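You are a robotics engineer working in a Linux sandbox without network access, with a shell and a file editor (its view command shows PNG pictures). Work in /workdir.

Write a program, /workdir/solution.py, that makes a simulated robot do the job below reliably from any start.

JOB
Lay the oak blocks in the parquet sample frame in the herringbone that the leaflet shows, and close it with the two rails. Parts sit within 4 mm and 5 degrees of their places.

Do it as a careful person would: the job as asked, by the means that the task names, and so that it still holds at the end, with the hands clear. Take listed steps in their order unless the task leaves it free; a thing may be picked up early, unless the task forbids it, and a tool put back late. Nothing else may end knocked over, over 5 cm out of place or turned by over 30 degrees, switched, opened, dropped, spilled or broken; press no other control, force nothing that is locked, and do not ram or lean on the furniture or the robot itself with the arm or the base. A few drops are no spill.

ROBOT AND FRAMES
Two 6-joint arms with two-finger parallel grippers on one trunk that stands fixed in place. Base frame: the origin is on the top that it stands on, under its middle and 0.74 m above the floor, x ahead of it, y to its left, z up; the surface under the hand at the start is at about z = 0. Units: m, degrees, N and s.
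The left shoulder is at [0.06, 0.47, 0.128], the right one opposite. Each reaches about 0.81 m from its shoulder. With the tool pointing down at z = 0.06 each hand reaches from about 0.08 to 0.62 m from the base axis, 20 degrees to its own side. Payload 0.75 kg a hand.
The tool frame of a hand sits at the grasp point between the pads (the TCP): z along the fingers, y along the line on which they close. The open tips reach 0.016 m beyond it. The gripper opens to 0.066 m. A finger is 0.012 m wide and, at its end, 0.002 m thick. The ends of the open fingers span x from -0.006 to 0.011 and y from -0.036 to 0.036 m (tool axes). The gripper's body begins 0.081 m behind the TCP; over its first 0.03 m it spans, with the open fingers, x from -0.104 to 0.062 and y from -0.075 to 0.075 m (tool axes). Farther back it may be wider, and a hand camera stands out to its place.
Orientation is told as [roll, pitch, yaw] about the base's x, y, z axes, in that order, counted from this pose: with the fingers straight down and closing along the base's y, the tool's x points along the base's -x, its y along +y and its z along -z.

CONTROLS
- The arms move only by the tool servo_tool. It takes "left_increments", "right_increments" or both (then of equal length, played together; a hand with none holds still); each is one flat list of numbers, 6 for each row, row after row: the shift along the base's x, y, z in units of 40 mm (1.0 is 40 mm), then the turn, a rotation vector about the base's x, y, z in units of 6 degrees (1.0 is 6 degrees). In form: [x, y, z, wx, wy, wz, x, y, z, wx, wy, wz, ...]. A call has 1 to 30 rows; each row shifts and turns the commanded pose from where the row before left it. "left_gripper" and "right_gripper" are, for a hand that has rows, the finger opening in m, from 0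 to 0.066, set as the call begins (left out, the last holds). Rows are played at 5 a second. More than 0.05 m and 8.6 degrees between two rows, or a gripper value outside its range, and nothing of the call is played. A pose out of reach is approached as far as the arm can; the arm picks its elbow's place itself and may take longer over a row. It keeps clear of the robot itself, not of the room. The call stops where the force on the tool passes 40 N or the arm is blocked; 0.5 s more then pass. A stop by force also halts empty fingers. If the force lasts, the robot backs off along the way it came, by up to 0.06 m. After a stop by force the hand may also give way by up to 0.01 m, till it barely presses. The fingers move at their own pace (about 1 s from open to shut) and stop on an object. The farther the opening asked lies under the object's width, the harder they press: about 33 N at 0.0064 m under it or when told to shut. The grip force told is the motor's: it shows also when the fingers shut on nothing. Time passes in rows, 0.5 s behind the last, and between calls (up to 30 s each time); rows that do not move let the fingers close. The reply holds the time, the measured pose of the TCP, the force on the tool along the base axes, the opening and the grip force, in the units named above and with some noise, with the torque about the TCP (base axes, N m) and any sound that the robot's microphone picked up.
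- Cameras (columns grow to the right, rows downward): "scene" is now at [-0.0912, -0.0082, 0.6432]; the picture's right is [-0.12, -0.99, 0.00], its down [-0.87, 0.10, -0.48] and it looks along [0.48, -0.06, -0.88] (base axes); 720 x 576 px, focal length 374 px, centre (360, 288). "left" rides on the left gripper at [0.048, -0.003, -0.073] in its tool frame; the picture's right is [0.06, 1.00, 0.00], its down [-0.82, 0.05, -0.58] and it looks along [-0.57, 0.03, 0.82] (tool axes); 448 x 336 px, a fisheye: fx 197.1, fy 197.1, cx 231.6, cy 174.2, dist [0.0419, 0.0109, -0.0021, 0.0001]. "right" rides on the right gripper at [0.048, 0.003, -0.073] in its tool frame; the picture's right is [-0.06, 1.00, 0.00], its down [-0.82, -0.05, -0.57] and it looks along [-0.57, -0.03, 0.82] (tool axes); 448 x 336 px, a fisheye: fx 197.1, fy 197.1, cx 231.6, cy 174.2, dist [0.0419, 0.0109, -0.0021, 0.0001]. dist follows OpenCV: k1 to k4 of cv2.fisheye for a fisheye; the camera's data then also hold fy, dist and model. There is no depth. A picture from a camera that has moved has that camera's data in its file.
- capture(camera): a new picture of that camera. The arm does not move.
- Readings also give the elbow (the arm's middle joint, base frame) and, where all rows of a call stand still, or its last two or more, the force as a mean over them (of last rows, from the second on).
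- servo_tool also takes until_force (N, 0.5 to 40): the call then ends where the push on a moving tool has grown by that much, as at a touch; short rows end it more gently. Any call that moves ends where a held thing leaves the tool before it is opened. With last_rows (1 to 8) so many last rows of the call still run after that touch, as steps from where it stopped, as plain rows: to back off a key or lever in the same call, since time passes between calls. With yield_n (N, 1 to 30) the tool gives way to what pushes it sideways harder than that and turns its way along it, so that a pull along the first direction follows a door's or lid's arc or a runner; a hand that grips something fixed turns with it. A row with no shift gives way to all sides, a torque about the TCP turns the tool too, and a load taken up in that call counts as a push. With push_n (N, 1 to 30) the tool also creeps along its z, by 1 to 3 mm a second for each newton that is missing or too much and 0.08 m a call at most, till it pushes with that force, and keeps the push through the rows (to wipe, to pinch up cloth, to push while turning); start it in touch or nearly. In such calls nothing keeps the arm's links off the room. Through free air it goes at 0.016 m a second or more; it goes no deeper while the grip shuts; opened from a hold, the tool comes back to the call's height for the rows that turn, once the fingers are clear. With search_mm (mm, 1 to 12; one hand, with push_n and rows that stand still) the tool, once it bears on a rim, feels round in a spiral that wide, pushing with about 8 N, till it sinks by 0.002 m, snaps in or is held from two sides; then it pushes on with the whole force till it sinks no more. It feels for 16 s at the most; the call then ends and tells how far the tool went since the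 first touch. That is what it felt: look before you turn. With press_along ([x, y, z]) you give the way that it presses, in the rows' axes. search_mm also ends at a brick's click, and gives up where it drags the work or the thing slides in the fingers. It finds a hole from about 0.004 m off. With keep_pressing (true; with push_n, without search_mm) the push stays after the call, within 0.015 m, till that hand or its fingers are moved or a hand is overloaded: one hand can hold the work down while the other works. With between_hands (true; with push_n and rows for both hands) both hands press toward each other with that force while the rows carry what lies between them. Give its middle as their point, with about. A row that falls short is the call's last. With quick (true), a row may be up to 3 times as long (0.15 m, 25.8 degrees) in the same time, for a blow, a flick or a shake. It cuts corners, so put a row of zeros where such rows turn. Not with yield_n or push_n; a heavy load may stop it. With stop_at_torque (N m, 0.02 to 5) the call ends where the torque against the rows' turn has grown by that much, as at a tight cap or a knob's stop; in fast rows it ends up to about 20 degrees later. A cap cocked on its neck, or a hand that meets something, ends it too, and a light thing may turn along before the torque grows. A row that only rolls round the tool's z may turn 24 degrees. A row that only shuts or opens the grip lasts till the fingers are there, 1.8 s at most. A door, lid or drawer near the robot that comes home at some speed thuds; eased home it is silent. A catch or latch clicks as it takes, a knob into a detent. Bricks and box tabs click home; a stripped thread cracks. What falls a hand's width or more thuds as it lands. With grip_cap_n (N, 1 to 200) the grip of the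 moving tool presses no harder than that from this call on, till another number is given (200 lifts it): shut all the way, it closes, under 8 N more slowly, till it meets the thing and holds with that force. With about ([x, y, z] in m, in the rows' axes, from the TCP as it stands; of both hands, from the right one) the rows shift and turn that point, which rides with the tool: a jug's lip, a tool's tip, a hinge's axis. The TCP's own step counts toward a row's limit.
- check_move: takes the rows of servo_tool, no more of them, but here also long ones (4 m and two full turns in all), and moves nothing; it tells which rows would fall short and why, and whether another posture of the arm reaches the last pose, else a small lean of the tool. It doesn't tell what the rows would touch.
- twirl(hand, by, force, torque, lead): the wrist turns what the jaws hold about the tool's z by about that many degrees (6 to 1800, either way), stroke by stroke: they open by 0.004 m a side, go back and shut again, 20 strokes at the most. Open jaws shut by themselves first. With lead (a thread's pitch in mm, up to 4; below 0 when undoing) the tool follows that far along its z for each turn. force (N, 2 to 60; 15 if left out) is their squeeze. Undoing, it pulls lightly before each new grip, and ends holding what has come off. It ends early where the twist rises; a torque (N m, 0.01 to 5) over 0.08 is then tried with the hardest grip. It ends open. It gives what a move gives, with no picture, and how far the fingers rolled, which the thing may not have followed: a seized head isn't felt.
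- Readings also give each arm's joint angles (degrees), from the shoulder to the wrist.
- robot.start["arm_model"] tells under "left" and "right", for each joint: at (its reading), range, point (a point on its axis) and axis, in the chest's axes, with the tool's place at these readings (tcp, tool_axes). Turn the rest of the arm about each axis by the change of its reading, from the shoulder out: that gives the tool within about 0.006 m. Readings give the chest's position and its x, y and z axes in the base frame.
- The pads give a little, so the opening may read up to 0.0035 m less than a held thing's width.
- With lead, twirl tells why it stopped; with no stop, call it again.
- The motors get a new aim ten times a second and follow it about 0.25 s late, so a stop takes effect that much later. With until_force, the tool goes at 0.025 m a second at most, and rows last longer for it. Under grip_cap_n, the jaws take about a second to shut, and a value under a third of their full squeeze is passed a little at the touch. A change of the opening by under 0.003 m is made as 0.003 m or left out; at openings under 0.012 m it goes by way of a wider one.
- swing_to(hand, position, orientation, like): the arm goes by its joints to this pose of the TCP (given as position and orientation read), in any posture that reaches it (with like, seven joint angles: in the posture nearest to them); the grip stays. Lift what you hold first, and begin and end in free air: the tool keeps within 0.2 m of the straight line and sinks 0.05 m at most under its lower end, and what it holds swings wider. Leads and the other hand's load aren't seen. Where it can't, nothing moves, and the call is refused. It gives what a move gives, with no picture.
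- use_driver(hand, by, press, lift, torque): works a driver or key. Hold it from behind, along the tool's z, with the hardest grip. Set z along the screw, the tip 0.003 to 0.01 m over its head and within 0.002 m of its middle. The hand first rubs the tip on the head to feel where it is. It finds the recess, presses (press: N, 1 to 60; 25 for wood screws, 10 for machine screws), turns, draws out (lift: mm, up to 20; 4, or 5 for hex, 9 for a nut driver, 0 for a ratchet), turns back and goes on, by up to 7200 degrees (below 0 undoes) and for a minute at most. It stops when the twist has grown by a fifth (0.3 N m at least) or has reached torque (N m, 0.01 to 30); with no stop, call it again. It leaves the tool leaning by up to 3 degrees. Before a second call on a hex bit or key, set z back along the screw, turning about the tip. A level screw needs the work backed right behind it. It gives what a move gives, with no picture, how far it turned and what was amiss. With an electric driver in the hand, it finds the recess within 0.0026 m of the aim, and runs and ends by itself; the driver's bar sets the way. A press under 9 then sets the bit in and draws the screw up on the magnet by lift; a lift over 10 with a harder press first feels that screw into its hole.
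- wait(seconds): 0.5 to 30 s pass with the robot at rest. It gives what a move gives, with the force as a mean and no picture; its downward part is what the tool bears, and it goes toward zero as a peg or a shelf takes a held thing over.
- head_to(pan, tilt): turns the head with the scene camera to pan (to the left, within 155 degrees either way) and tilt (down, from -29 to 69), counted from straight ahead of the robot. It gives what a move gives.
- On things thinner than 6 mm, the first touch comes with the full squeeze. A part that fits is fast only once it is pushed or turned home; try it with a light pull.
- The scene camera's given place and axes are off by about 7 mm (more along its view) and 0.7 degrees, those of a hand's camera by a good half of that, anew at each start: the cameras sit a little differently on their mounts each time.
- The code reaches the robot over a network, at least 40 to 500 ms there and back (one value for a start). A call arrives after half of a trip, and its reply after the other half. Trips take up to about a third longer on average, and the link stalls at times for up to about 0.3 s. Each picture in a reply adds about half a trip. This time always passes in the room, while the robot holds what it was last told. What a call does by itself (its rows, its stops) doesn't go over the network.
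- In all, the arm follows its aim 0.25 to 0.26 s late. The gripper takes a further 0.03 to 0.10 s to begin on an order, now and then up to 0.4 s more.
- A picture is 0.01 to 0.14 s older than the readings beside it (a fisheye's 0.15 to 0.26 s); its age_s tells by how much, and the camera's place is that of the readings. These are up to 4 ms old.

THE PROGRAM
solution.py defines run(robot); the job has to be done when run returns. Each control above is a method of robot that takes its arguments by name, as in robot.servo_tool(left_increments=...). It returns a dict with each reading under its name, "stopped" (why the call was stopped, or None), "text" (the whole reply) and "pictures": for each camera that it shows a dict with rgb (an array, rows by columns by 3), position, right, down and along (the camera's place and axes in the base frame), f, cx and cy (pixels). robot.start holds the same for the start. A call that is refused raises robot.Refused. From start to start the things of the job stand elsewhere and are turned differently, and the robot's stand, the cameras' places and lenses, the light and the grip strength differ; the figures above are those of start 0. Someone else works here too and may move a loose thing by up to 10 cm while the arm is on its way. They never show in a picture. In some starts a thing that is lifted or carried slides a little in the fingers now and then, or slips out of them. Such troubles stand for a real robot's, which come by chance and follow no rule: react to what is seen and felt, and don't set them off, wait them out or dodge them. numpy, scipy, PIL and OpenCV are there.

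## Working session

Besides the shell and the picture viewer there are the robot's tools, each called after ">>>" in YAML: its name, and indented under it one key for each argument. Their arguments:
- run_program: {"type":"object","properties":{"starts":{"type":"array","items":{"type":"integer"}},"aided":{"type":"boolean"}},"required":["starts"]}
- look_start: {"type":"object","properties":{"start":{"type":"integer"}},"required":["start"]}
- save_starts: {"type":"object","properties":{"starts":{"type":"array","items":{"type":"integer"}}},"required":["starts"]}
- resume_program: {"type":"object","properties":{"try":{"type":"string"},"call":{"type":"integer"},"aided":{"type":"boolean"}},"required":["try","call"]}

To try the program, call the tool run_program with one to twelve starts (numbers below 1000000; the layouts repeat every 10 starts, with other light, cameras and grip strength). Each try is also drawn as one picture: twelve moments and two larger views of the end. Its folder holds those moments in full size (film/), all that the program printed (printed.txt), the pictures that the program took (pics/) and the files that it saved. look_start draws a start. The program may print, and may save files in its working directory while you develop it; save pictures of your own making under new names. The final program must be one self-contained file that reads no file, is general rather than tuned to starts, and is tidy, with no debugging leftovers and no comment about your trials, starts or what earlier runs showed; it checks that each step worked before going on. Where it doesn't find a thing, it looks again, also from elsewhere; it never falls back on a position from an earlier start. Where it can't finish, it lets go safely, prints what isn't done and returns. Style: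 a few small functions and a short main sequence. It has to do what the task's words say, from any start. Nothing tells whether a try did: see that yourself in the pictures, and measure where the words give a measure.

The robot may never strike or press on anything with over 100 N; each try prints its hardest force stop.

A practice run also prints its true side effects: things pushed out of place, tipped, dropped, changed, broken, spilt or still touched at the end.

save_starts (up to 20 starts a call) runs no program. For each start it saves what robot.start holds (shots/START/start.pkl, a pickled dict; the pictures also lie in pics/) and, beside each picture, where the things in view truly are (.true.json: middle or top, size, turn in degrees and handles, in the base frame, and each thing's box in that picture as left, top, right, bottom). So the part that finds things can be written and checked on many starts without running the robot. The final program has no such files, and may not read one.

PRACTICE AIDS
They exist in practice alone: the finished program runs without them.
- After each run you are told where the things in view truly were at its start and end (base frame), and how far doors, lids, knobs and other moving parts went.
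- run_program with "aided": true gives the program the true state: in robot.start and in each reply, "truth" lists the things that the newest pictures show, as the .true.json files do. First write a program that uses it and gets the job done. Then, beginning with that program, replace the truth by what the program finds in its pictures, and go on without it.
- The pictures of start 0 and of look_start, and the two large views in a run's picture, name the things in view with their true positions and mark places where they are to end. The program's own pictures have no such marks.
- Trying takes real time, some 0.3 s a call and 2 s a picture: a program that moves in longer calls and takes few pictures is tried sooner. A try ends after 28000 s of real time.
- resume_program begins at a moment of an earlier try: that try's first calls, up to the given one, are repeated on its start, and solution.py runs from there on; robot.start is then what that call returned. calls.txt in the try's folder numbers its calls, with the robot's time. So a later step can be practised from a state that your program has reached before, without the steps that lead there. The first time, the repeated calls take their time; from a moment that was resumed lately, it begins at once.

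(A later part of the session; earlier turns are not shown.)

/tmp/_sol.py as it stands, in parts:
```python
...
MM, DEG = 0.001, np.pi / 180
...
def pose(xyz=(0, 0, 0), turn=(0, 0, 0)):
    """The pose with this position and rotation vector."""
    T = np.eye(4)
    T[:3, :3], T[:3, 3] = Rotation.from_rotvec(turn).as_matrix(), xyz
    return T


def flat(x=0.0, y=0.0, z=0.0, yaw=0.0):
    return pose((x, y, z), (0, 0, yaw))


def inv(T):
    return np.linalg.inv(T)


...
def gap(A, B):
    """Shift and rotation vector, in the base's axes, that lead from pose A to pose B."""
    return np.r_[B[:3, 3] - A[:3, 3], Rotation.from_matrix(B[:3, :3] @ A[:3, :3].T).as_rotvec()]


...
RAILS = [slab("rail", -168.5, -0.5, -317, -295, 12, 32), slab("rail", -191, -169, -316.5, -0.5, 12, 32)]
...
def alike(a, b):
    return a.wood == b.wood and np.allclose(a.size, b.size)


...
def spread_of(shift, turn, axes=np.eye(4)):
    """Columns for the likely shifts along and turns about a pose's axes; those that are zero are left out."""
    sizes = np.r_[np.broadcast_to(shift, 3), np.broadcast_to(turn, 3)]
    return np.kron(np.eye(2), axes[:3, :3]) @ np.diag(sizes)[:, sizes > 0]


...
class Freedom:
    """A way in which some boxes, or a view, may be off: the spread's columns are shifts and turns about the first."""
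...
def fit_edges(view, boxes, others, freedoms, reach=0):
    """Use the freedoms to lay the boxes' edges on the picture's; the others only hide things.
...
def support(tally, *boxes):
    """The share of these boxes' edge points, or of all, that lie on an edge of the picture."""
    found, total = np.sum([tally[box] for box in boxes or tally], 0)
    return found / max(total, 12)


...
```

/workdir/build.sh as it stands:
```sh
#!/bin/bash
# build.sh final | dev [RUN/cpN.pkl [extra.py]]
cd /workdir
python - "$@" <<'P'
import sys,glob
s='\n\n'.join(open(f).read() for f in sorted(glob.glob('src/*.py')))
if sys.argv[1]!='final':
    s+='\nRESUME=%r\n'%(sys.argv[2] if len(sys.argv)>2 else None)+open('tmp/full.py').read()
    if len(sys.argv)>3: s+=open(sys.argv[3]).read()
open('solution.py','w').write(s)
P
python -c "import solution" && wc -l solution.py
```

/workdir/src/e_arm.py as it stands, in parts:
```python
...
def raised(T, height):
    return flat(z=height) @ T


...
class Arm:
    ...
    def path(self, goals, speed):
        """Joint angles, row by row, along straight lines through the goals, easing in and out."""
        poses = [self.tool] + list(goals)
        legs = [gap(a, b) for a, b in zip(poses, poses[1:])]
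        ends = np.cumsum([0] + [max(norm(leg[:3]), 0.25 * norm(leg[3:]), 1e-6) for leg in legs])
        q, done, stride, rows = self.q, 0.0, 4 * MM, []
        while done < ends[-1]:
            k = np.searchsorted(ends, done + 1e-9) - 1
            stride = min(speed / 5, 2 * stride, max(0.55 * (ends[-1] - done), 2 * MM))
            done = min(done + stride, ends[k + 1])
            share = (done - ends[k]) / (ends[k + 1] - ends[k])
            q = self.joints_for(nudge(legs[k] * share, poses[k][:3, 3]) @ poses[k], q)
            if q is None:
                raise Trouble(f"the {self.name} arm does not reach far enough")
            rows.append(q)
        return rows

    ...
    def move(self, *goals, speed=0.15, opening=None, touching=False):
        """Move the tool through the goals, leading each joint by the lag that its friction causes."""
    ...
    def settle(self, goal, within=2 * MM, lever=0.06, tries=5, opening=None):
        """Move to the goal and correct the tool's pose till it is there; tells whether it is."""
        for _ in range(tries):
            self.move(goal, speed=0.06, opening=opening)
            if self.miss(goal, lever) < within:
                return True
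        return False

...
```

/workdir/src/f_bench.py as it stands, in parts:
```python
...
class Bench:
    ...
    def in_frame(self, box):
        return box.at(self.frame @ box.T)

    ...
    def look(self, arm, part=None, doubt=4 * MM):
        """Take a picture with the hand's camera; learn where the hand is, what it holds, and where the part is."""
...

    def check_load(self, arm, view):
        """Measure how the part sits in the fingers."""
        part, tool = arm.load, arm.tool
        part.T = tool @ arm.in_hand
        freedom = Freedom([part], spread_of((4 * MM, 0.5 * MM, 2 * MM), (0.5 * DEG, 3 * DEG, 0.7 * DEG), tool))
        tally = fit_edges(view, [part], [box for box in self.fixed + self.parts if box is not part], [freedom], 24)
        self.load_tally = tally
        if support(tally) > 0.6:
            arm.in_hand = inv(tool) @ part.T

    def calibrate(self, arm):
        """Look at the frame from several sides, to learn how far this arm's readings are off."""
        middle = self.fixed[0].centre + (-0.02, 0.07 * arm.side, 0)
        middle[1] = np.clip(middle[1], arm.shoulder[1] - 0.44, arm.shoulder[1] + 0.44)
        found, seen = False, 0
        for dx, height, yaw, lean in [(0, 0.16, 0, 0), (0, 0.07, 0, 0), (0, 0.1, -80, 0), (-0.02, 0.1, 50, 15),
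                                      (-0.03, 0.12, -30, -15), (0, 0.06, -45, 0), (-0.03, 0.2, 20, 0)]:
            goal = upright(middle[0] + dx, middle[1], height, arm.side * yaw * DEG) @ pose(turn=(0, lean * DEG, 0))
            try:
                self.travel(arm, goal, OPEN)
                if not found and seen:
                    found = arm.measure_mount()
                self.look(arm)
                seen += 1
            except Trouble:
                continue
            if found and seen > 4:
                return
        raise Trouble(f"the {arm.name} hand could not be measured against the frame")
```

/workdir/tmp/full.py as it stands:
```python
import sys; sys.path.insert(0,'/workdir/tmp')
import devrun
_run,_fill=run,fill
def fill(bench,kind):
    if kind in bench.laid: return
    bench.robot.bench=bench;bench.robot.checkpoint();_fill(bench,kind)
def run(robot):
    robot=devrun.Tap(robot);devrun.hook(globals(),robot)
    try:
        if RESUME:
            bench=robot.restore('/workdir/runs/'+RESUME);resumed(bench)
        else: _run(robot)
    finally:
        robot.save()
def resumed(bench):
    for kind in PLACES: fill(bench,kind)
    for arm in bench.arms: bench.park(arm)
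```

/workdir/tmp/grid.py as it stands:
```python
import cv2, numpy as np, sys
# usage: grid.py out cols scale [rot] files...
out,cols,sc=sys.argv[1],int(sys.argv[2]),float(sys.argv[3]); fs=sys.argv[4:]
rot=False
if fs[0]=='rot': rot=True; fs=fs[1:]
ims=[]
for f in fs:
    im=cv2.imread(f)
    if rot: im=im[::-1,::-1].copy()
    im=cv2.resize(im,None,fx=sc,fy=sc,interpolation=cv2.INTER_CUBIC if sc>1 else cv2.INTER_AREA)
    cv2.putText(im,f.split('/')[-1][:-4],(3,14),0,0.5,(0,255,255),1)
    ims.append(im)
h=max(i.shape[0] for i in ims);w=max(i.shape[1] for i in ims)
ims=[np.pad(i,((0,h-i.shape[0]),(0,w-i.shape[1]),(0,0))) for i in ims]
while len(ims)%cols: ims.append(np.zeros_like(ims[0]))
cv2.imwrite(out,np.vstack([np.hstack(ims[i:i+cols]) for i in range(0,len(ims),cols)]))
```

```bash
cd /workdir && cut -c1-220 runs/012_start4/printed.txt | head -75
```

```text
CHECKPOINT 0
6 look0 l  sup 0.96/218 corr [-0.4  0.1 -0.1  0.  -0.  -0.1] square light block 91/91 est-true [ 1.7  3.9  0.  -0.1] 0.1s
12 look1 l  sup 0.92/60 corr [ 0.2  0.1  0.2  0.  -0.  -0. ] load 101/103 [ 3.7 -0.2 11.4 -0.  -1.2 -0.2] est-true [1.5 3.8 0.4 0.4] 0.2s
16 look2 l  sup 0.97/178 corr [ 0.3 -1.   0.2 -0.1  0.   0.2] load 95/105 [ 3.3  0.3 11.3 -0.1 -0.7 -0.1] est-true [-0.7  0.6 -0.   0. ] 0.1s
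26 look3 r  sup 0.94/339 corr [-0.1 -0.2  0.7  0.   0.1 -0. ] square light block 90/90 est-true [-1.   0.   0.   0.1] 0.1s
34 look4 r  sup 0.93/156 corr [-0.2  0.1  0.7  0.1  0.  -0. ] load 88/104 [ 2.5 -1.1 18.1 -0.2 -1.3  0. ] est-true [-0.1  0.1  0.1  0. ] 0.1s
37 look5 r  sup 0.94/256 corr [ 0.1 -0.4 -0.3 -0.   0.  -0.2] load 64/81 [  5.6  -1.3  16.3  -0.3 -12.4   0.2] est-true [ 1.6  0.6  1.4 -0.5] TRUE-PLACE [ 1.4  1.6 38.   0. ] tilt 1 0.1s
46 look6 r  sup 0.94/252 corr [-0.2  0.3  0.6  0.  -0.   0. ] load 26/29 [  4.7  -1.2  16.   -0.3 -13.1  -0.1] est-true [ 1.5 -0.2  1.4 -0.3] TRUE-PLACE [-8.6 -7.4 30.  -7. ] tilt 6 0.1s
   settle 4 True [-0.7 -0.3 -0.9 -0.1  0.1 -0.2]
56 look7 r  sup 0.93/298 corr [-0.   0.2  0.4  0.  -0.  -0.1] load 25/28 [  4.2  -1.   16.3  -0.3 -14.   -0.3] est-true [0.6 0.1 1.5 0.2] TRUE-PLACE [-7.6 -8.4 29.  -9. ] tilt 6 0.1s
64 look8 r  sup 0.91/305 corr [-0.   0.2  0.2  0.  -0.   0. ] load 27/30 [  4.3  -0.8  15.3  -0.3 -15.5  -0.3] est-true [ 0.5 -0.5  1.8 -0.4] TRUE-PLACE [-7.6 -7.4 31.  -7. ] tilt 7 0.2s
Trying again: the square light block did not go down to the board.
73 look9 r  sup 0.94/236 corr [ 0.   0.7  0.2  0.  -0.   0.1] load 54/64 [  3.8  -1.5  15.4  -0.3 -13.4  -0.2] est-true [-0.3 -0.9  2.1 -0.4] 0.1s
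87 look10 r  sup 0.94/329 corr [ 0.1 -0.   0.1 -0.   0.  -0. ] square light block 90/92 est-true [-0.2  0.6  0.   0.2] 0.1s
93 look11 r  sup 0.91/151 corr [-0.  -0.   0.4  0.1  0.  -0. ] load 84/103 [ 2.2 -0.9 16.4 -0.  -0.8 -0.5] est-true [-0.8  0.5 -0.  -0. ] 0.1s
96 look12 r  sup 0.95/291 corr [ 0.2 -0.5 -0.4 -0.  -0.  -0. ] load 62/79 [  5.6  -1.2  15.   -0.1 -12.5  -0.4] est-true [1.5 1.2 1.6 0.3] TRUE-PLACE [ 1.4  0.6 37.  -1. ] tilt 1 0.1s
   settle 4 True [ 0.1  0.9 -0.3  0.3  0.4  0.1]
104 look13 r  sup 0.95/291 corr [ 0.   0.3  0.4  0.  -0.   0. ] load 26/31 [  5.5  -1.   14.3  -0.1 -13.1  -0.3] est-true [1.7 0.3 2.7 0.6] TRUE-PLACE [-8.6 -6.4 29.  -8. ] tilt 13 0.1s
112 look14 r  sup 0.89/301 corr [-0.   0.4  0.8  0.   0.1  0.1] load 25/31 [  5.5  -0.9  13.8  -0.1 -13.2  -0.4] est-true [ 1.7 -0.3  3.2  0. ] TRUE-PLACE [-7.6 -6.4 29.  -9. ] tilt 13 0.1s
121 look15 r  sup 0.93/295 corr [ 0.   0.3  0.2 -0.  -0.   0. ] load 24/29 [  5.2  -0.7  14.2  -0.1 -13.3  -0.4] est-true [1.2 0.  2.6 0.1] TRUE-PLACE [-8.6 -8.4 26.  -9. ] tilt 10 0.1s
Trying again: the square light block did not go down to the board.
130 look16 r  sup 0.90/227 corr [ 0.2  0.3  0.2 -0.   0.  -0. ] load 78/104 [  3.9  -1.1  14.4  -0.1 -13.   -0.2] est-true [ 0.1 -0.7  1.9  0.5] 0.1s
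Trying again: the square light block did not get down to the table.
138 look17 r  sup 0.88/218 corr [-0.4  0.4 -0.3 -0.   0.1  0.4] load 57/63 [  3.6  -1.   14.2  -0.  -13.2   0. ] est-true [-0.1 -0.1  1.7 -0.3] 0.1s
152 look18 r  sup 0.93/327 corr [-0.2 -0.  -0.1  0.1  0.   0.1] square light block 92/92 est-true [-0.6  0.8  0.   0.5] 0.1s
158 look19 r  sup 0.94/149 corr [-0.3  0.3  0.6 -0.   0.   0. ] load 89/105 [ 2.7 -1.  17.7 -0.2 -1.2  0. ] est-true [-0.9  0.3  0.4 -0.4] 0.1s
162 look20 r  sup 0.94/293 corr [ 0.2 -0.4 -0.5 -0.  -0.  -0. ] load 63/80 [  5.8  -1.   15.7  -0.3 -12.2  -0. ] est-true [1.3 0.7 1.6 0. ] TRUE-PLACE [ 1.4 -1.4 36.   0. ] tilt 1 0.1s
169 look21 r  sup 0.95/293 corr [-0.1  0.2  0.5  0.  -0.   0. ] load 28/32 [  5.3  -0.8  15.7  -0.3 -12.9  -0.2] est-true [ 1.   0.2  1.7 -0.5] TRUE-PLACE [-8.6 -7.4 29.  -7. ] tilt 7 0.1s
176 look22 r  sup 0.95/296 corr [ 0.2  0.2  0.3  0.  -0.   0. ] load 26/31 [  4.4  -0.7  15.3  -0.3 -13.3  -0.3] est-true [ 0.4  0.5  2.  -0.5] TRUE-PLACE [-7.6 -9.4 30.  -9. ] tilt 5 0.1s
187 look23 r  sup 0.96/592 corr [0.2 0.  0.3 0.  0.  0. ] square light block 58/58 est-true [0.2 0.8 0.  0.1] TRUE-PLACE [-2.6 -7.4  0.   2. ] 0.1s
201 look24 r  sup 0.95/620 corr [ 0.4  0.   0.3  0.   0.  -0. ] square light block 57/59 est-true [-0.1  0.1  0.  -0.1] TRUE-PLACE [-0.6 -0.4  0.   0. ] 0.2s
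CHECKPOINT 201
207 look25 l  sup 0.92/484 corr [ 0.2 -0.5  0.2  0.1  0.1  0.1] short rail 115/115 est-true [ 0.3  0.8  0.  -0.5] 0.2s
213 look26 l  sup 0.98/168 corr [ 0.1 -0.1  0.  -0.1 -0.   0. ] load 76/78 [ 1.  -0.2 13.2  0.   0.4 -0.3] est-true [ 2.9  0.7 -1.3  0. ] 0.1s
216 look27 l  sup 0.97/161 corr [ 0.1 -0.2  0.5 -0.1 -0.   0.1] load 76/80 [ 1.6  0.3 13.2  0.1  0.5 -0.3] est-true [-0.7 -2.9  0.  -0.4] 0.1s
228 look28 r  sup 0.96/325 corr [-0.2 -0.3  0.4  0.  -0.  -0. ] short rail 119/119 est-true [-1.1  0.9  0.  -0.1] 0.2s
237 look29 r  sup 0.90/113 corr [-0.1  0.   0.4 -0.   0.1 -0. ] load 85/88 [ 0.3 -0.6 17.  -0.1  0.  -0. ] est-true [-1.2  2.7  0.4 -0.2] 0.1s
CHECKPOINT 238
240 look30 r  sup 0.96/271 corr [ 0.5  0.3 -0.4 -0.1 -0.   0.1] load 72/81 [ 0.6  0.5 17.2  0.1 -0.5 -0. ] est-true [ 2.2 -0.2 -1.1  0. ] TRUE-PLACE [-4.   3.5 39.   0. ] tilt 1 0.1s
   depth 8.77066774593629 20.6
    above [ 0.6  0.6 24.  -0.1 -0.3  0.3]
    close [ 0.3 -0.3 18.3  0.3  0.  -0.1]
    down [ 1.3  0.2  9.6  0.1 -0.3 -0.2]
248 look31 r  sup 0.91/733 corr [0.2 0.3 0.4 0.1 0.  0. ] short rail 120/148 est-true [ 0.2 -0.3  0.  -0.2] TRUE-PLACE [-0.   0.5  0.   0. ] 0.2s
CHECKPOINT 248
251 look32 r  sup 0.91/532 corr [-0.5 -0.3  0.1 -0.1 -0.1 -0.1] long rail 90/90 est-true [-1.3 -0.4  0.   0. ] 0.2s
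260 look33 r  sup 0.88/203 corr [ 0.  -0.2  0.3 -0.   0.  -0.1] load 75/77 [ 2.7 -0.6 18.2 -0.1 -0.2 -0.1] est-true [-1.5 -0.3 -0.2  0.3] 0.1s
CHECKPOINT 262
264 look34 r  sup 0.92/202 corr [-0.   0.2 -0.1  0.  -0.   0. ] load 73/76 [-0.4 -0.9 18.8 -0.1 -0.2 -0.2] est-true [-0.2  3.2 -0.5 -0.3] TRUE-PLACE [-0.5  1.  36.   0. ] 0.1s
   depth 7.1564804207759956 20.9
    above [-0.9 -0.3 22.8 -0.1  0.  -0. ]
   settle 4 False [ 2.5 -0.2  1.3  0.2 -0.3 -0.4]
    close [ 2.6 -0.1 19.3  0.2 -0.3 -0.4]
    down [ 2.   2.2 18.1  0.9 -0.4  0. ]
    circle [ 2.4  4.4 17.6  1.4 -0.4 -0.3]
    circle [ 2.4  4.7 17.3  1.5 -0.5  0. ]
    circle [ 2.2  4.8 16.6  1.4 -0.7  0. ]
279 look35 r FAIL sup 0.79/700 corr [-0.  -0.1  0.  -0.   0.   0. ] long rail 29/101 est-true [50.5 -0.  12.  -0. ] 0.2s
Trying again: the right camera does not show the long rail.
Trying again: no long rail is to be seen.
Trying again: no long rail is to be seen.
Trying again: no long rail is to be seen.
Trying again: no long rail is to be seen.
Trying again: no long rail is to be seen.
Traceback (most recent call last):
  File "solution.py", line 1256, in run
    bench=robot.restore('/workdir/runs/'+RESUME);resumed(bench)
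                                                 ~~~~~~~^^^^^^^
  File "solution.py", line 1261, in resumed
    for kind in PLACES: fill(bench,kind)
                        ~~~~^^^^^^^^^^^^
```

View /workdir/runs/012_start4/film.png

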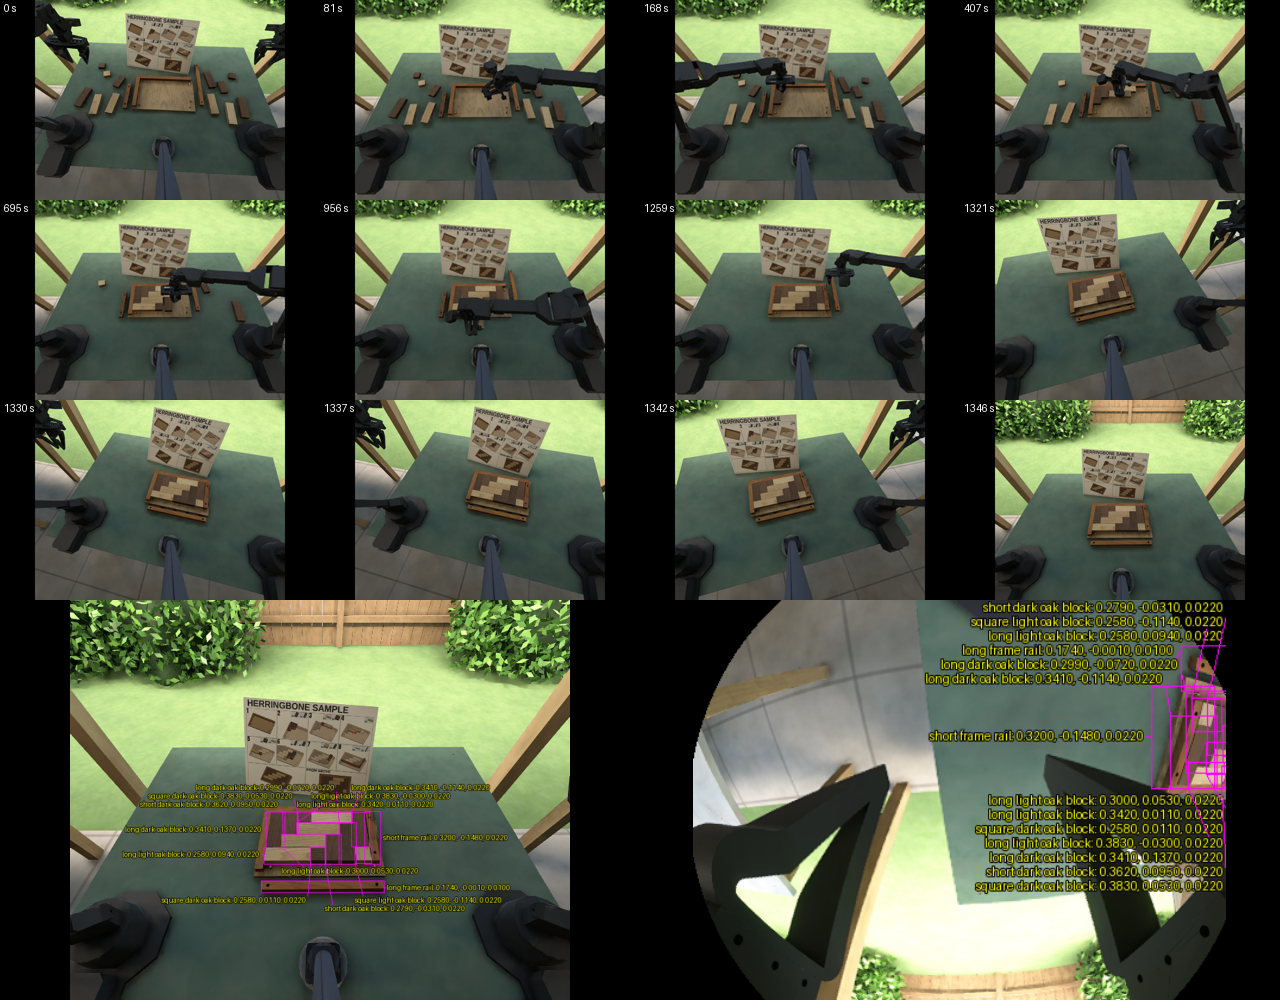

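```bash
cd /workdir && python tmp/grid.py tmp/a.png 2 0.9 runs/012_start4/dbg/004.jpg runs/012_start4/dbg/005.jpg runs/012_start4/dbg/030.jpg runs/012_start4/dbg/034.jpg
```

```text
(no output)
```

View /workdir/tmp/a.png

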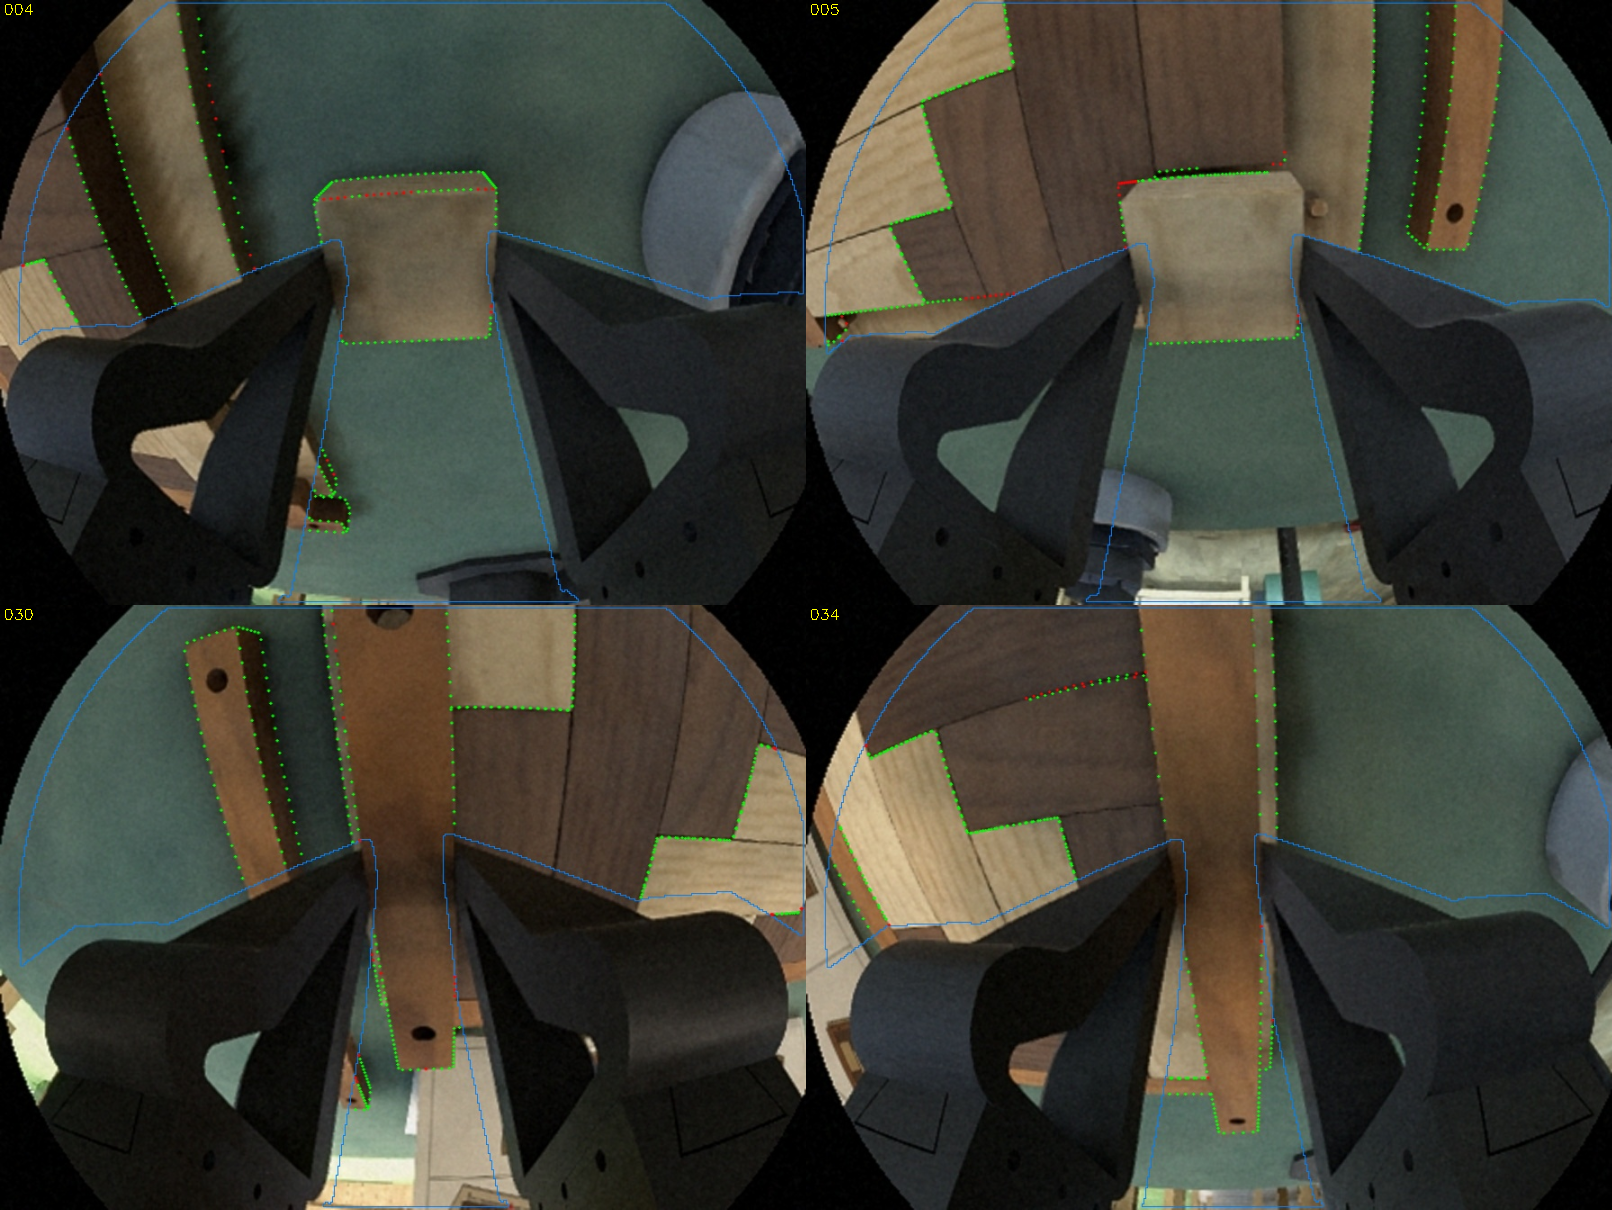

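```bash
cd /workdir
python - <<'P'
s=open('/workdir/src/f_bench.py').read()
a=s.index('    def check_load');b=s.index('    def calibrate')
s=s[:a]+'''    def check_load(self, arm, view):
        """Measure how the part sits in the fingers: about as before, unless a slide fits the picture clearly better."""
        part, tool, best = arm.load, arm.tool, 0.6
        others, before = [box for box in self.fixed + self.parts if box is not part], tool @ arm.in_hand
        for along, deep, pitch, reach, toll in ((0.7, 0.7, 0.7, 0, 0), (5, 2.5, 5, 24, 0.1)):
            part.T = before
            freedom = Freedom([part], spread_of(MM * np.r_[along, 0.4, deep], DEG * np.r_[0.4, pitch, 0.4], tool))
            tally = fit_edges(view, [part], others, [freedom], reach)
            if support(tally) - toll > best:
                best, arm.in_hand = support(tally), inv(tool) @ part.T
            self.load_tally = tally if not toll else self.load_tally
        part.T = tool @ arm.in_hand

'''+s[b:]
open('/workdir/src/f_bench.py','w').write(s)
P
cat > tmp/x1.py <<'E'

def resumed(bench):
    arm=[a for a in bench.arms if a.load][0];part=arm.load;tap=bench.robot
    place=bench.in_frame([r for r in RAILS if alike(r,part)][0])
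    axis=int(place.size[0]>0.2);along,inward=bench.frame[:3,axis],bench.frame[:3,1-axis]
    rng=np.random.default_rng(1);base=arm.in_hand
    def show(tag):
        g=gap(place.T,arm.tool@base);f=tap.log[-1][2].get(arm.name+'_wrist_force')
        print('   %-8s a %.1f i %.1f z %.1f'%(tag,g[:3]@along*1e3,g[:3]@inward*1e3,g[2]*1e3),g[3:]/DEG,f)
    def truth():
        tap.capture(camera=arm.name)
        for t in tap.truth:
            if t['name']==('long' if axis else 'short')+' frame rail': print('   TRUE',t['centre'],t['yaw'],t.get('tilt'))
    for k in range(8):
        err=rng.uniform(-1,1,3)*(2*MM,1.5*MM,0.4*DEG)
        print('trial',k,err/(MM,MM,DEG))
        def at(a,i,z,yaw=0): return pose((a+err[0])*along+(i+err[1])*inward+(0,0,z))@place.T@flat(yaw=yaw+err[2])@inv(base)
        a0=-6*MM if not axis else -9*MM
        arm.settle(at(a0,-4*MM,25*MM),1.8*MM,part.size[0]/2,tries=6);show('above')
        arm.move(at(a0,-4*MM,12.5*MM),speed=0.02,touching=True);show('pegs')
        arm.move(at(a0,-4*MM,12.5*MM),at(4*MM,-4*MM,12.5*MM),speed=0.015,touching=True);show('wall')
        a=gap(at(0,0,0),arm.tool)[:3]@along
        arm.move(at(a,-4*MM,11*MM),at(a,3.5*MM,10*MM),speed=0.01,touching=True);show('in');truth()
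        arm.move(at(a-.5*MM,3*MM,7*MM),at(a-.5*MM,-3*MM,7*MM),speed=0.01,touching=True);show('out')
        arm.move(at(a-.5*MM,0,6*MM),speed=0.01,touching=True);show('mid');truth()
        T=arm.tool
        arm.move(raised(T,25*MM),speed=0.03,touching=True);show('up')
        bench.look(arm)
E
./build.sh dev 012_start4/cp262.pkl tmp/x1.py
```

```text
1293 solution.py
```

>>> resume_program:
  try: "012_start4"
  call: 761
  aided: true

```text
start 4: the program crashed; ended at 1287 s after 7 calls; force stops 0; side effects: parquet long rail is still touched; picture: runs/013_start4/film.png
truly, at the start (base frame, m): long light oak block middle [0.231, 0.293, 0.01], turned -9.0 degrees; long light oak block middle [0.254, -0.272, 0.01], turned 3.0 degrees; long light oak block middle [0.22, 0.386, 0.01], turned 2.0 degrees; square light oak block middle [0.442, 0.38, 0.01], turned 17.0 degrees; square dark oak block middle [0.463, -0.431, 0.01], turned -14.0 degrees; long light oak block middle [0.199, -0.362, 0.01], turned -3.0 degrees; long dark oak block middle [0.262, 0.474, 0.01], turned -11.0 degrees; short dark oak block middle [0.383, 0.288, 0.01], turned -20.0 degrees; short dark oak block middle [0.373, -0.351, 0.01], turned 7.0 degrees; long dark oak block middle [0.239, -0.438, 0.01], turned -5.0 degrees; square dark oak block middle [0.512, 0.432, 0.01], turned 3.0 degrees; long dark oak block middle [0.429, -0.28, 0.01], turned 9.0 degrees; short frame rail middle [0.286, 0.22, 0.01], turned 0.0 degrees; long frame rail middle [0.399, -0.21, 0.01], turned 0.0 degrees
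truly, at the end (base frame, m): long light oak block middle [0.3, 0.053, 0.022], turned 90.0 degrees; long light oak block middle [0.342, 0.011, 0.022], turned 90.0 degrees; long light oak block middle [0.258, 0.094, 0.022], turned 90.0 degrees; square light oak block middle [0.258, -0.114, 0.022], turned 180.0 degrees; square dark oak block middle [0.258, 0.011, 0.022], turned -90.0 degrees; long light oak block middle [0.383, -0.03, 0.022], turned 90.0 degrees; long dark oak block middle [0.341, 0.137, 0.022], turned 0.0 degrees; short dark oak block middle [0.362, 0.095, 0.022], turned 0.0 degrees; short dark oak block middle [0.279, -0.031, 0.022], turned 0.0 degrees; long dark oak block middle [0.341, -0.114, 0.022], turned 0.0 degrees; square dark oak block middle [0.383, 0.053, 0.022], turned 0.0 degrees; long dark oak block middle [0.299, -0.072, 0.022], turned -180.0 degrees; short frame rail middle [0.32, -0.148, 0.022], turned -180.0 degrees; long frame rail middle [0.226, -0.002, 0.034], turned -90.0 degrees; parquet leaflet middle [0.595, 0.044, 0.133], turned -98.0 degrees
trial 0 [ 0.   1.4 -0.3]
   above    a -9.2 i -2.6 z 24.4 [ 0.   0.  -0.2] [5.4, 17.6, -3.9]
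   pegs     a -9.6 i -2.7 z 15.6 [ 0.4 -0.2 -0.5] [0.5, 3.3, 5.0]
   wall     a 0.5 i -2.0 z 13.3 [-0.2  0.3 -0.8] [-6.0, -20.4, -1.1]
   in       a -0.8 i 0.6 z 11.3 [ 0.1  0.1 -0.3] [-5.7, -11.5, 0.4]
   TRUE [0.226, -0.002, 0.034] -90.0 0
Traceback (most recent call last):
  File "solution.py", line 1259, in run
    bench=robot.restore('/workdir/runs/'+RESUME);resumed(bench)
                                                 ~~~~~~~^^^^^^^
  File "solution.py", line 1289, in resumed
    arm.move(at(a-.5*MM,3*MM,7*MM),at(a-.5*MM,-3*MM,7*MM),speed=0.01,touching=True);show('out')
    ~~~~~~~~^^^^^^^^^^^^^^^^^^^^^^^^^^^^^^^^^^^^^^^^^^^^^^^^^^^^^^^^^^^^^^^^^^^^^^^
  File "solution.py", line 695, in move
    for q in self.path(goals, speed):
             ~~~~~~~~~^^^^^^^^^^^^^^
  File "solution.py", line 651, in path
    done = min(done + stride, ends[k + 1])
                              ~~~~^^^^^^^
IndexError: index 3 is out of bounds for axis 0 with size 3
```

```bash
cd /workdir && sed -i 's/        while done < ends\[-1\]:/        while done < ends[-1] - 1e-8:/' src/e_arm.py && ./build.sh dev 012_start4/cp262.pkl tmp/x1.py
```

```text
1293 solution.py
```

>>> resume_program:
  try: "012_start4"
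  call: 761
  aided: true

```text
start 4: the program ran to its end; ended at 1392 s after 95 calls; force stops 0; side effects: parquet long rail is still touched; picture: runs/014_start4/film.png
truly, at the start (base frame, m): long light oak block middle [0.231, 0.293, 0.01], turned -9.0 degrees; long light oak block middle [0.254, -0.272, 0.01], turned 3.0 degrees; long light oak block middle [0.22, 0.386, 0.01], turned 2.0 degrees; square light oak block middle [0.442, 0.38, 0.01], turned 17.0 degrees; square dark oak block middle [0.463, -0.431, 0.01], turned -14.0 degrees; long light oak block middle [0.199, -0.362, 0.01], turned -3.0 degrees; long dark oak block middle [0.262, 0.474, 0.01], turned -11.0 degrees; short dark oak block middle [0.383, 0.288, 0.01], turned -20.0 degrees; short dark oak block middle [0.373, -0.351, 0.01], turned 7.0 degrees; long dark oak block middle [0.239, -0.438, 0.01], turned -5.0 degrees; square dark oak block middle [0.512, 0.432, 0.01], turned 3.0 degrees; long dark oak block middle [0.429, -0.28, 0.01], turned 9.0 degrees; short frame rail middle [0.286, 0.22, 0.01], turned 0.0 degrees; long frame rail middle [0.399, -0.21, 0.01], turned 0.0 degrees
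truly, at the end (base frame, m): long light oak block middle [0.3, 0.053, 0.022], turned 90.0 degrees; long light oak block middle [0.342, 0.011, 0.022], turned 90.0 degrees; long light oak block middle [0.258, 0.094, 0.022], turned 90.0 degrees; square light oak block middle [0.258, -0.114, 0.022], turned 180.0 degrees; square dark oak block middle [0.257, 0.011, 0.022], turned -90.0 degrees; long light oak block middle [0.383, -0.03, 0.022], turned 90.0 degrees; long dark oak block middle [0.341, 0.136, 0.022], turned 0.0 degrees; short dark oak block middle [0.362, 0.095, 0.022], turned 0.0 degrees; short dark oak block middle [0.279, -0.031, 0.022], turned 0.0 degrees; long dark oak block middle [0.341, -0.114, 0.022], turned 0.0 degrees; square dark oak block middle [0.383, 0.053, 0.022], turned 0.0 degrees; long dark oak block middle [0.299, -0.072, 0.022], turned -180.0 degrees; short frame rail middle [0.32, -0.148, 0.022], turned -180.0 degrees; long frame rail middle [0.224, -0.002, 0.056], turned -90.0 degrees; parquet leaflet middle [0.595, 0.044, 0.133], turned -98.0 degrees
      a 0.4 i 0.7 z 31.9 [ 0.3  0.  -0. ] [0.6, 3.1, -7.3]
61 look4 r  sup 0.97/173 corr [-0.1 -0.   0.5 -0.  -0.1 -0.1] load 74/76 [ 1.8 -1.  19.  -0.2 -0.6 -0.1] est-true [-0.4  1.4 -1.5 -0.2] TRUE-PLACE [ 1.5  0.  33.   0. ] tilt 1 0.1s
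trial 5 [-0.2 -1.1 -0.1]
   above    a -8.9 i -4.4 z 25.3 [ 0.1  0.  -0.1] [6.7, 18.0, -2.3]
   pegs     a -8.9 i -4.8 z 17.0 [ 0.6 -0.2 -0.1] [0.3, 2.5, 3.1]
   wall     a 0.7 i -5.0 z 14.2 [ 0.2 -0.3 -0.2] [-5.5, -18.3, -0.5]
   in       a -0.1 i 0.6 z 12.6 [ 0.  -0.1 -0.1] [-4.7, -15.1, -2.5]
   TRUE [0.226, -0.002, 0.035] -90.0 1
   out      a 0.5 i -1.4 z 9.9 [ 0.4 -0.1  0.2] [8.3, 18.6, -1.7]
   mid      a 0.5 i -1.5 z 10.0 [ 0.4 -0.1  0.2] [-4.2, -14.5, -1.1]
   TRUE [0.224, -0.001, 0.032] -90.0 1
   up       a -0.3 i -2.0 z 33.1 [ 0.1  0.  -0.2] [0.9, 1.4, -6.9]
73 look5 r  sup 0.98/174 corr [ 0.2  0.1  0.5  0.1 -0.   0. ] load 75/77 [ 1.7 -0.9 18.8 -0.2 -0.5 -0.2] est-true [ 0.   1.9 -1.1 -0.1] TRUE-PLACE [-1.5 -1.  34.   0. ] 0.1s
trial 6 [-1.2 -0.7  0.2]
   above    a -10.0 i -4.5 z 24.2 [ 0.  -0.1 -0.1] [6.3, 18.3, -2.9]
   pegs     a -10.6 i -5.3 z 16.6 [ 0.4 -0.1 -0.1] [1.3, 2.1, 3.8]
   wall     a 0.9 i -5.3 z 15.0 [ 0.2 -0.2  0.3] [-4.7, -15.6, -0.8]
   in       a 0.9 i -0.8 z 12.2 [0.  0.1 0.3] [-6.1, -15.4, -0.6]
   TRUE [0.224, -0.001, 0.035] -90.0 0
   out      a 0.3 i -1.0 z 9.6 [ 0.2 -0.3  0.1] [7.1, 19.1, -1.8]
   mid      a 0.6 i -0.9 z 9.4 [ 0.4 -0.2  0.1] [-3.3, -9.5, 0.3]
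   TRUE [0.224, -0.001, 0.032] -90.0 1
   up       a -0.8 i -2.1 z 32.9 [0.3 0.  0.2] [0.9, 2.3, -8.7]
84 look6 r  sup 0.98/176 corr [-0.2  0.2  0.4  0.1 -0.   0. ] load 74/76 [ 1.5 -1.1 18.3 -0.3 -1.1 -0.2] est-true [-0.2  1.8 -0.8  0.3] TRUE-PLACE [-1.5 -1.  34.   0. ] tilt 1 0.1s
trial 7 [-0.9 -0.   0.4]
   above    a -9.2 i -4.5 z 25.6 [ 0.2 -0.1  0.4] [5.2, 18.6, -1.1]
   pegs     a -10.2 i -4.9 z 16.9 [ 0.6 -0.2  0.4] [0.4, 1.2, 4.0]
   wall     a 0.5 i -5.3 z 14.9 [-0.2  0.1  0.4] [-4.3, -17.6, -0.7]
   in       a -0.7 i -0.6 z 13.2 [ 0.  -0.1  0.4] [-5.2, -11.7, -0.3]
   TRUE [0.225, -0.002, 0.036] -90.0 1
   out      a 0.4 i -1.5 z 9.9 [ 0.3 -0.   0.5] [8.2, 18.4, -0.6]
   mid      a 0.4 i -1.1 z 9.5 [ 0.4 -0.2  0.4] [-2.2, -6.3, -0.5]
   TRUE [0.224, -0.001, 0.032] -90.0 1
   up       a -0.5 i -0.8 z 33.3 [ 0.1 -0.2  0.4] [0.7, 0.7, -8.6]
95 look7 r  sup 0.97/176 corr [ 0.1  0.   0.8 -0.  -0.1 -0. ] load 74/75 [ 1.2 -0.8 18.2 -0.2 -0.6  0.2] est-true [ 0.   2.1 -0.   0.1] TRUE-PLACE [-0.5 -1.  34.   0. ] tilt 1 0.1s
```

```bash
cd /workdir && cut -c1-200 runs/014_start4/printed.txt
```

```text
trial 0 [ 0.   1.4 -0.3]
   above    a -9.2 i -2.6 z 24.4 [ 0.   0.  -0.2] [5.4, 17.6, -3.9]
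   pegs     a -9.6 i -2.7 z 15.6 [ 0.4 -0.2 -0.5] [0.5, 3.3, 5.0]
   wall     a 0.5 i -2.0 z 13.3 [-0.2  0.3 -0.8] [-6.0, -20.4, -1.1]
   in       a -0.8 i 0.6 z 11.3 [ 0.1  0.1 -0.3] [-5.7, -11.5, 0.4]
   TRUE [0.226, -0.002, 0.034] -90.0 0
   out      a 0.3 i 0.1 z 9.7 [ 0.3 -0.1 -0.5] [5.5, 11.8, -1.8]
   mid      a 0.3 i 0.1 z 9.5 [ 0.4 -0.1 -0.4] [-4.9, -9.5, 1.0]
   TRUE [0.225, -0.001, 0.032] -90.0 1
   up       a -1.0 i 1.2 z 31.1 [ 0.1 -0.1 -0.6] [0.5, 1.9, -8.0]
13 look0 r  sup 0.97/176 corr [-0.2  0.4  0.2  0.  -0.   0.1] load 73/74 [ 2.5 -1.2 18.  -0.2 -0.8 -0.2] est-true [ 0.2  0.7 -0.5 -0.5] TRUE-PLACE [ 1.5 -1.  32.   0. ] tilt 1 0.1s
trial 1 [ 1.8 -0.6 -0.1]
   above    a -7.0 i -4.7 z 24.4 [ 0.   0.3 -0.3] [5.4, 17.5, -2.9]
   pegs     a -6.0 i -4.7 z 16.5 [0.4 0.1 0.2] [0.9, 1.5, 3.2]
   wall     a 0.4 i -3.2 z 13.3 [-0.8  0.1  0.1] [-4.8, -22.9, -0.5]
   in       a 0.3 i 0.2 z 10.7 [ 0.   0.1 -0.4] [-6.1, -15.4, -3.5]
   TRUE [0.226, -0.001, 0.033] -90.0 2
   out      a 0.3 i -0.9 z 9.2 [ 0.1 -0.2 -0.1] [6.4, 17.6, -1.2]
   mid      a 0.3 i -1.6 z 8.9 [ 0.4 -0.2  0.2] [3.4, 9.9, 10.0]
   TRUE [0.224, -0.001, 0.031] -90.0 3
   up       a -0.0 i -1.1 z 31.4 [0.1 0.1 0.3] [-0.3, 1.8, -8.7]
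25 look1 r  sup 0.98/174 corr [ 0.2  0.2  0.5  0.  -0.  -0.1] load 74/76 [ 2.1 -0.9 18.  -0.2 -2.2 -0.2] est-true [-0.1  0.8  0.1  0.2] TRUE-PLACE [-0.5  0.  32.   0. ] tilt 2 0.1s
trial 2 [ 1.3 -0.3  0. ]
   above    a -8.1 i -4.9 z 25.4 [-0.1  0.1 -0. ] [4.1, 11.1, -3.1]
   pegs     a -7.2 i -5.2 z 16.7 [ 0.5 -0.2  0.3] [2.1, 4.4, 3.8]
   wall     a 0.7 i -5.0 z 15.1 [-0.2 -0.  -0. ] [-6.9, -23.1, 0.9]
   in       a 1.0 i -0.6 z 12.1 [ 0.2 -0.1  0.2] [-7.2, -16.6, -1.6]
   TRUE [0.225, -0.001, 0.035] -90.0 1
   out      a 1.0 i -1.0 z 9.7 [ 0.5 -0.   0.1] [7.1, 18.0, 0.1]
   mid      a 0.9 i -0.9 z 9.6 [ 0.5 -0.1 -0. ] [-3.7, -13.6, -2.0]
   TRUE [0.224, -0.001, 0.032] -90.0 1
   up       a 1.3 i -1.0 z 32.7 [ 0.6 -0.3  0.1] [0.2, 1.1, -8.5]
38 look2 r  sup 0.97/176 corr [ 0.2  0.   0.5  0.1 -0.  -0. ] load 75/77 [ 2.1 -0.8 18.5 -0.2 -1.  -0.1] est-true [-0.   1.  -1.2  0. ] TRUE-PLACE [-0.5  1.  34.   0. ] tilt 2 0.1s
trial 3 [-1.9  0.8  0. ]
   above    a -10.7 i -3.7 z 25.9 [ 0.  -0.   0.2] [2.7, 7.6, -4.0]
   pegs     a -10.7 i -3.1 z 17.1 [ 0.3  0.1 -0.2] [1.3, 0.9, 3.6]
   wall     a 0.1 i -1.2 z 15.8 [ 0.2 -0.  -0.3] [-4.7, -15.2, -1.5]
   in       a 0.2 i 0.7 z 12.4 [ 0.   0.1 -0. ] [-7.0, -15.9, -1.8]
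   TRUE [0.226, -0.001, 0.035] -90.0 1
   out      a 0.6 i 0.3 z 9.7 [ 0.4 -0.1  0.2] [6.4, 18.2, -0.8]
   mid      a 0.4 i 0.2 z 9.6 [ 0.3 -0.2  0.1] [2.0, 6.3, 6.2]
   TRUE [0.225, -0.001, 0.032] -90.0 1
   up       a 0.3 i 1.8 z 31.8 [ 0.  -0.2 -0.3] [0.1, 1.7, -8.8]
50 look3 r  sup 0.98/173 corr [ 0.1  0.3  0.3  0.1 -0.   0. ] load 74/76 [ 1.9 -0.9 18.4 -0.2 -1.4 -0.1] est-true [-0.2  1.5 -1.2 -0.4] TRUE-PLACE [ 2.5  0.  33.   0. ] tilt 1 0.1s
trial 4 [-0.7  0.9 -0.2]
   above    a -10.3 i -2.6 z 25.0 [-0.2  0.  -0.3] [5.6, 17.8, -2.8]
   pegs     a -9.5 i -2.9 z 16.6 [ 0.5 -0.1 -0.3] [1.4, 1.5, 3.5]
   wall     a 1.0 i -0.4 z 14.6 [ 0.1 -0.1 -0.3] [-6.4, -18.1, -1.0]
   in       a 0.7 i 0.8 z 12.5 [-0.1 -0.1 -0.1] [-5.4, -10.1, 2.1]
   TRUE [0.226, -0.001, 0.035] -90.0 1
   out      a 0.9 i 0.3 z 9.9 [ 0.2 -0.1 -0.2] [5.7, 15.6, 0.0]
   mid      a 0.8 i -0.1 z 9.3 [ 0.5  0.  -0.2] [-3.0, -7.6, 3.8]
   TRUE [0.225, -0.001, 0.032] -90.0 1
   up       a 0.4 i 0.7 z 31.9 [ 0.3  0.  -0. ] [0.6, 3.1, -7.3]
61 look4 r  sup 0.97/173 corr [-0.1 -0.   0.5 -0.  -0.1 -0.1] load 74/76 [ 1.8 -1.  19.  -0.2 -0.6 -0.1] est-true [-0.4  1.4 -1.5 -0.2] TRUE-PLACE [ 1.5  0.  33.   0. ] tilt 1 0.1s
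trial 5 [-0.2 -1.1 -0.1]
   above    a -8.9 i -4.4 z 25.3 [ 0.1  0.  -0.1] [6.7, 18.0, -2.3]
   pegs     a -8.9 i -4.8 z 17.0 [ 0.6 -0.2 -0.1] [0.3, 2.5, 3.1]
   wall     a 0.7 i -5.0 z 14.2 [ 0.2 -0.3 -0.2] [-5.5, -18.3, -0.5]
   in       a -0.1 i 0.6 z 12.6 [ 0.  -0.1 -0.1] [-4.7, -15.1, -2.5]
   TRUE [0.226, -0.002, 0.035] -90.0 1
   out      a 0.5 i -1.4 z 9.9 [ 0.4 -0.1  0.2] [8.3, 18.6, -1.7]
   mid      a 0.5 i -1.5 z 10.0 [ 0.4 -0.1  0.2] [-4.2, -14.5, -1.1]
   TRUE [0.224, -0.001, 0.032] -90.0 1
   up       a -0.3 i -2.0 z 33.1 [ 0.1  0.  -0.2] [0.9, 1.4, -6.9]
73 look5 r  sup 0.98/174 corr [ 0.2  0.1  0.5  0.1 -0.   0. ] load 75/77 [ 1.7 -0.9 18.8 -0.2 -0.5 -0.2] est-true [ 0.   1.9 -1.1 -0.1] TRUE-PLACE [-1.5 -1.  34.   0. ] 0.1s
trial 6 [-1.2 -0.7  0.2]
   above    a -10.0 i -4.5 z 24.2 [ 0.  -0.1 -0.1] [6.3, 18.3, -2.9]
   pegs     a -10.6 i -5.3 z 16.6 [ 0.4 -0.1 -0.1] [1.3, 2.1, 3.8]
   wall     a 0.9 i -5.3 z 15.0 [ 0.2 -0.2  0.3] [-4.7, -15.6, -0.8]
   in       a 0.9 i -0.8 z 12.2 [0.  0.1 0.3] [-6.1, -15.4, -0.6]
   TRUE [0.224, -0.001, 0.035] -90.0 0
   out      a 0.3 i -1.0 z 9.6 [ 0.2 -0.3  0.1] [7.1, 19.1, -1.8]
   mid      a 0.6 i -0.9 z 9.4 [ 0.4 -0.2  0.1] [-3.3, -9.5, 0.3]
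   TRUE [0.224, -0.001, 0.032] -90.0 1
   up       a -0.8 i -2.1 z 32.9 [0.3 0.  0.2] [0.9, 2.3, -8.7]
84 look6 r  sup 0.98/176 corr [-0.2  0.2  0.4  0.1 -0.   0. ] load 74/76 [ 1.5 -1.1 18.3 -0.3 -1.1 -0.2] est-true [-0.2  1.8 -0.8  0.3] TRUE-PLACE [-1.5 -1.  34.   0. ] tilt 1 0.1s
trial 7 [-0.9 -0.   0.4]
   above    a -9.2 i -4.5 z 25.6 [ 0.2 -0.1  0.4] [5.2, 18.6, -1.1]
   pegs     a -10.2 i -4.9 z 16.9 [ 0.6 -0.2  0.4] [0.4, 1.2, 4.0]
   wall     a 0.5 i -5.3 z 14.9 [-0.2  0.1  0.4] [-4.3, -17.6, -0.7]
   in       a -0.7 i -0.6 z 13.2 [ 0.  -0.1  0.4] [-5.2, -11.7, -0.3]
   TRUE [0.225, -0.002, 0.036] -90.0 1
   out      a 0.4 i -1.5 z 9.9 [ 0.3 -0.   0.5] [8.2, 18.4, -0.6]
   mid      a 0.4 i -1.1 z 9.5 [ 0.4 -0.2  0.4] [-2.2, -6.3, -0.5]
   TRUE [0.224, -0.001, 0.032] -90.0 1
   up       a -0.5 i -0.8 z 33.3 [ 0.1 -0.2  0.4] [0.7, 0.7, -8.6]
95 look7 r  sup 0.97/176 corr [ 0.1  0.   0.8 -0.  -0.1 -0. ] load 74/75 [ 1.2 -0.8 18.2 -0.2 -0.6  0.2] est-true [ 0.   2.1 -0.   0.1] TRUE-PLACE [-0.5 -1.  34.   0. ] tilt 1 0.1s
```

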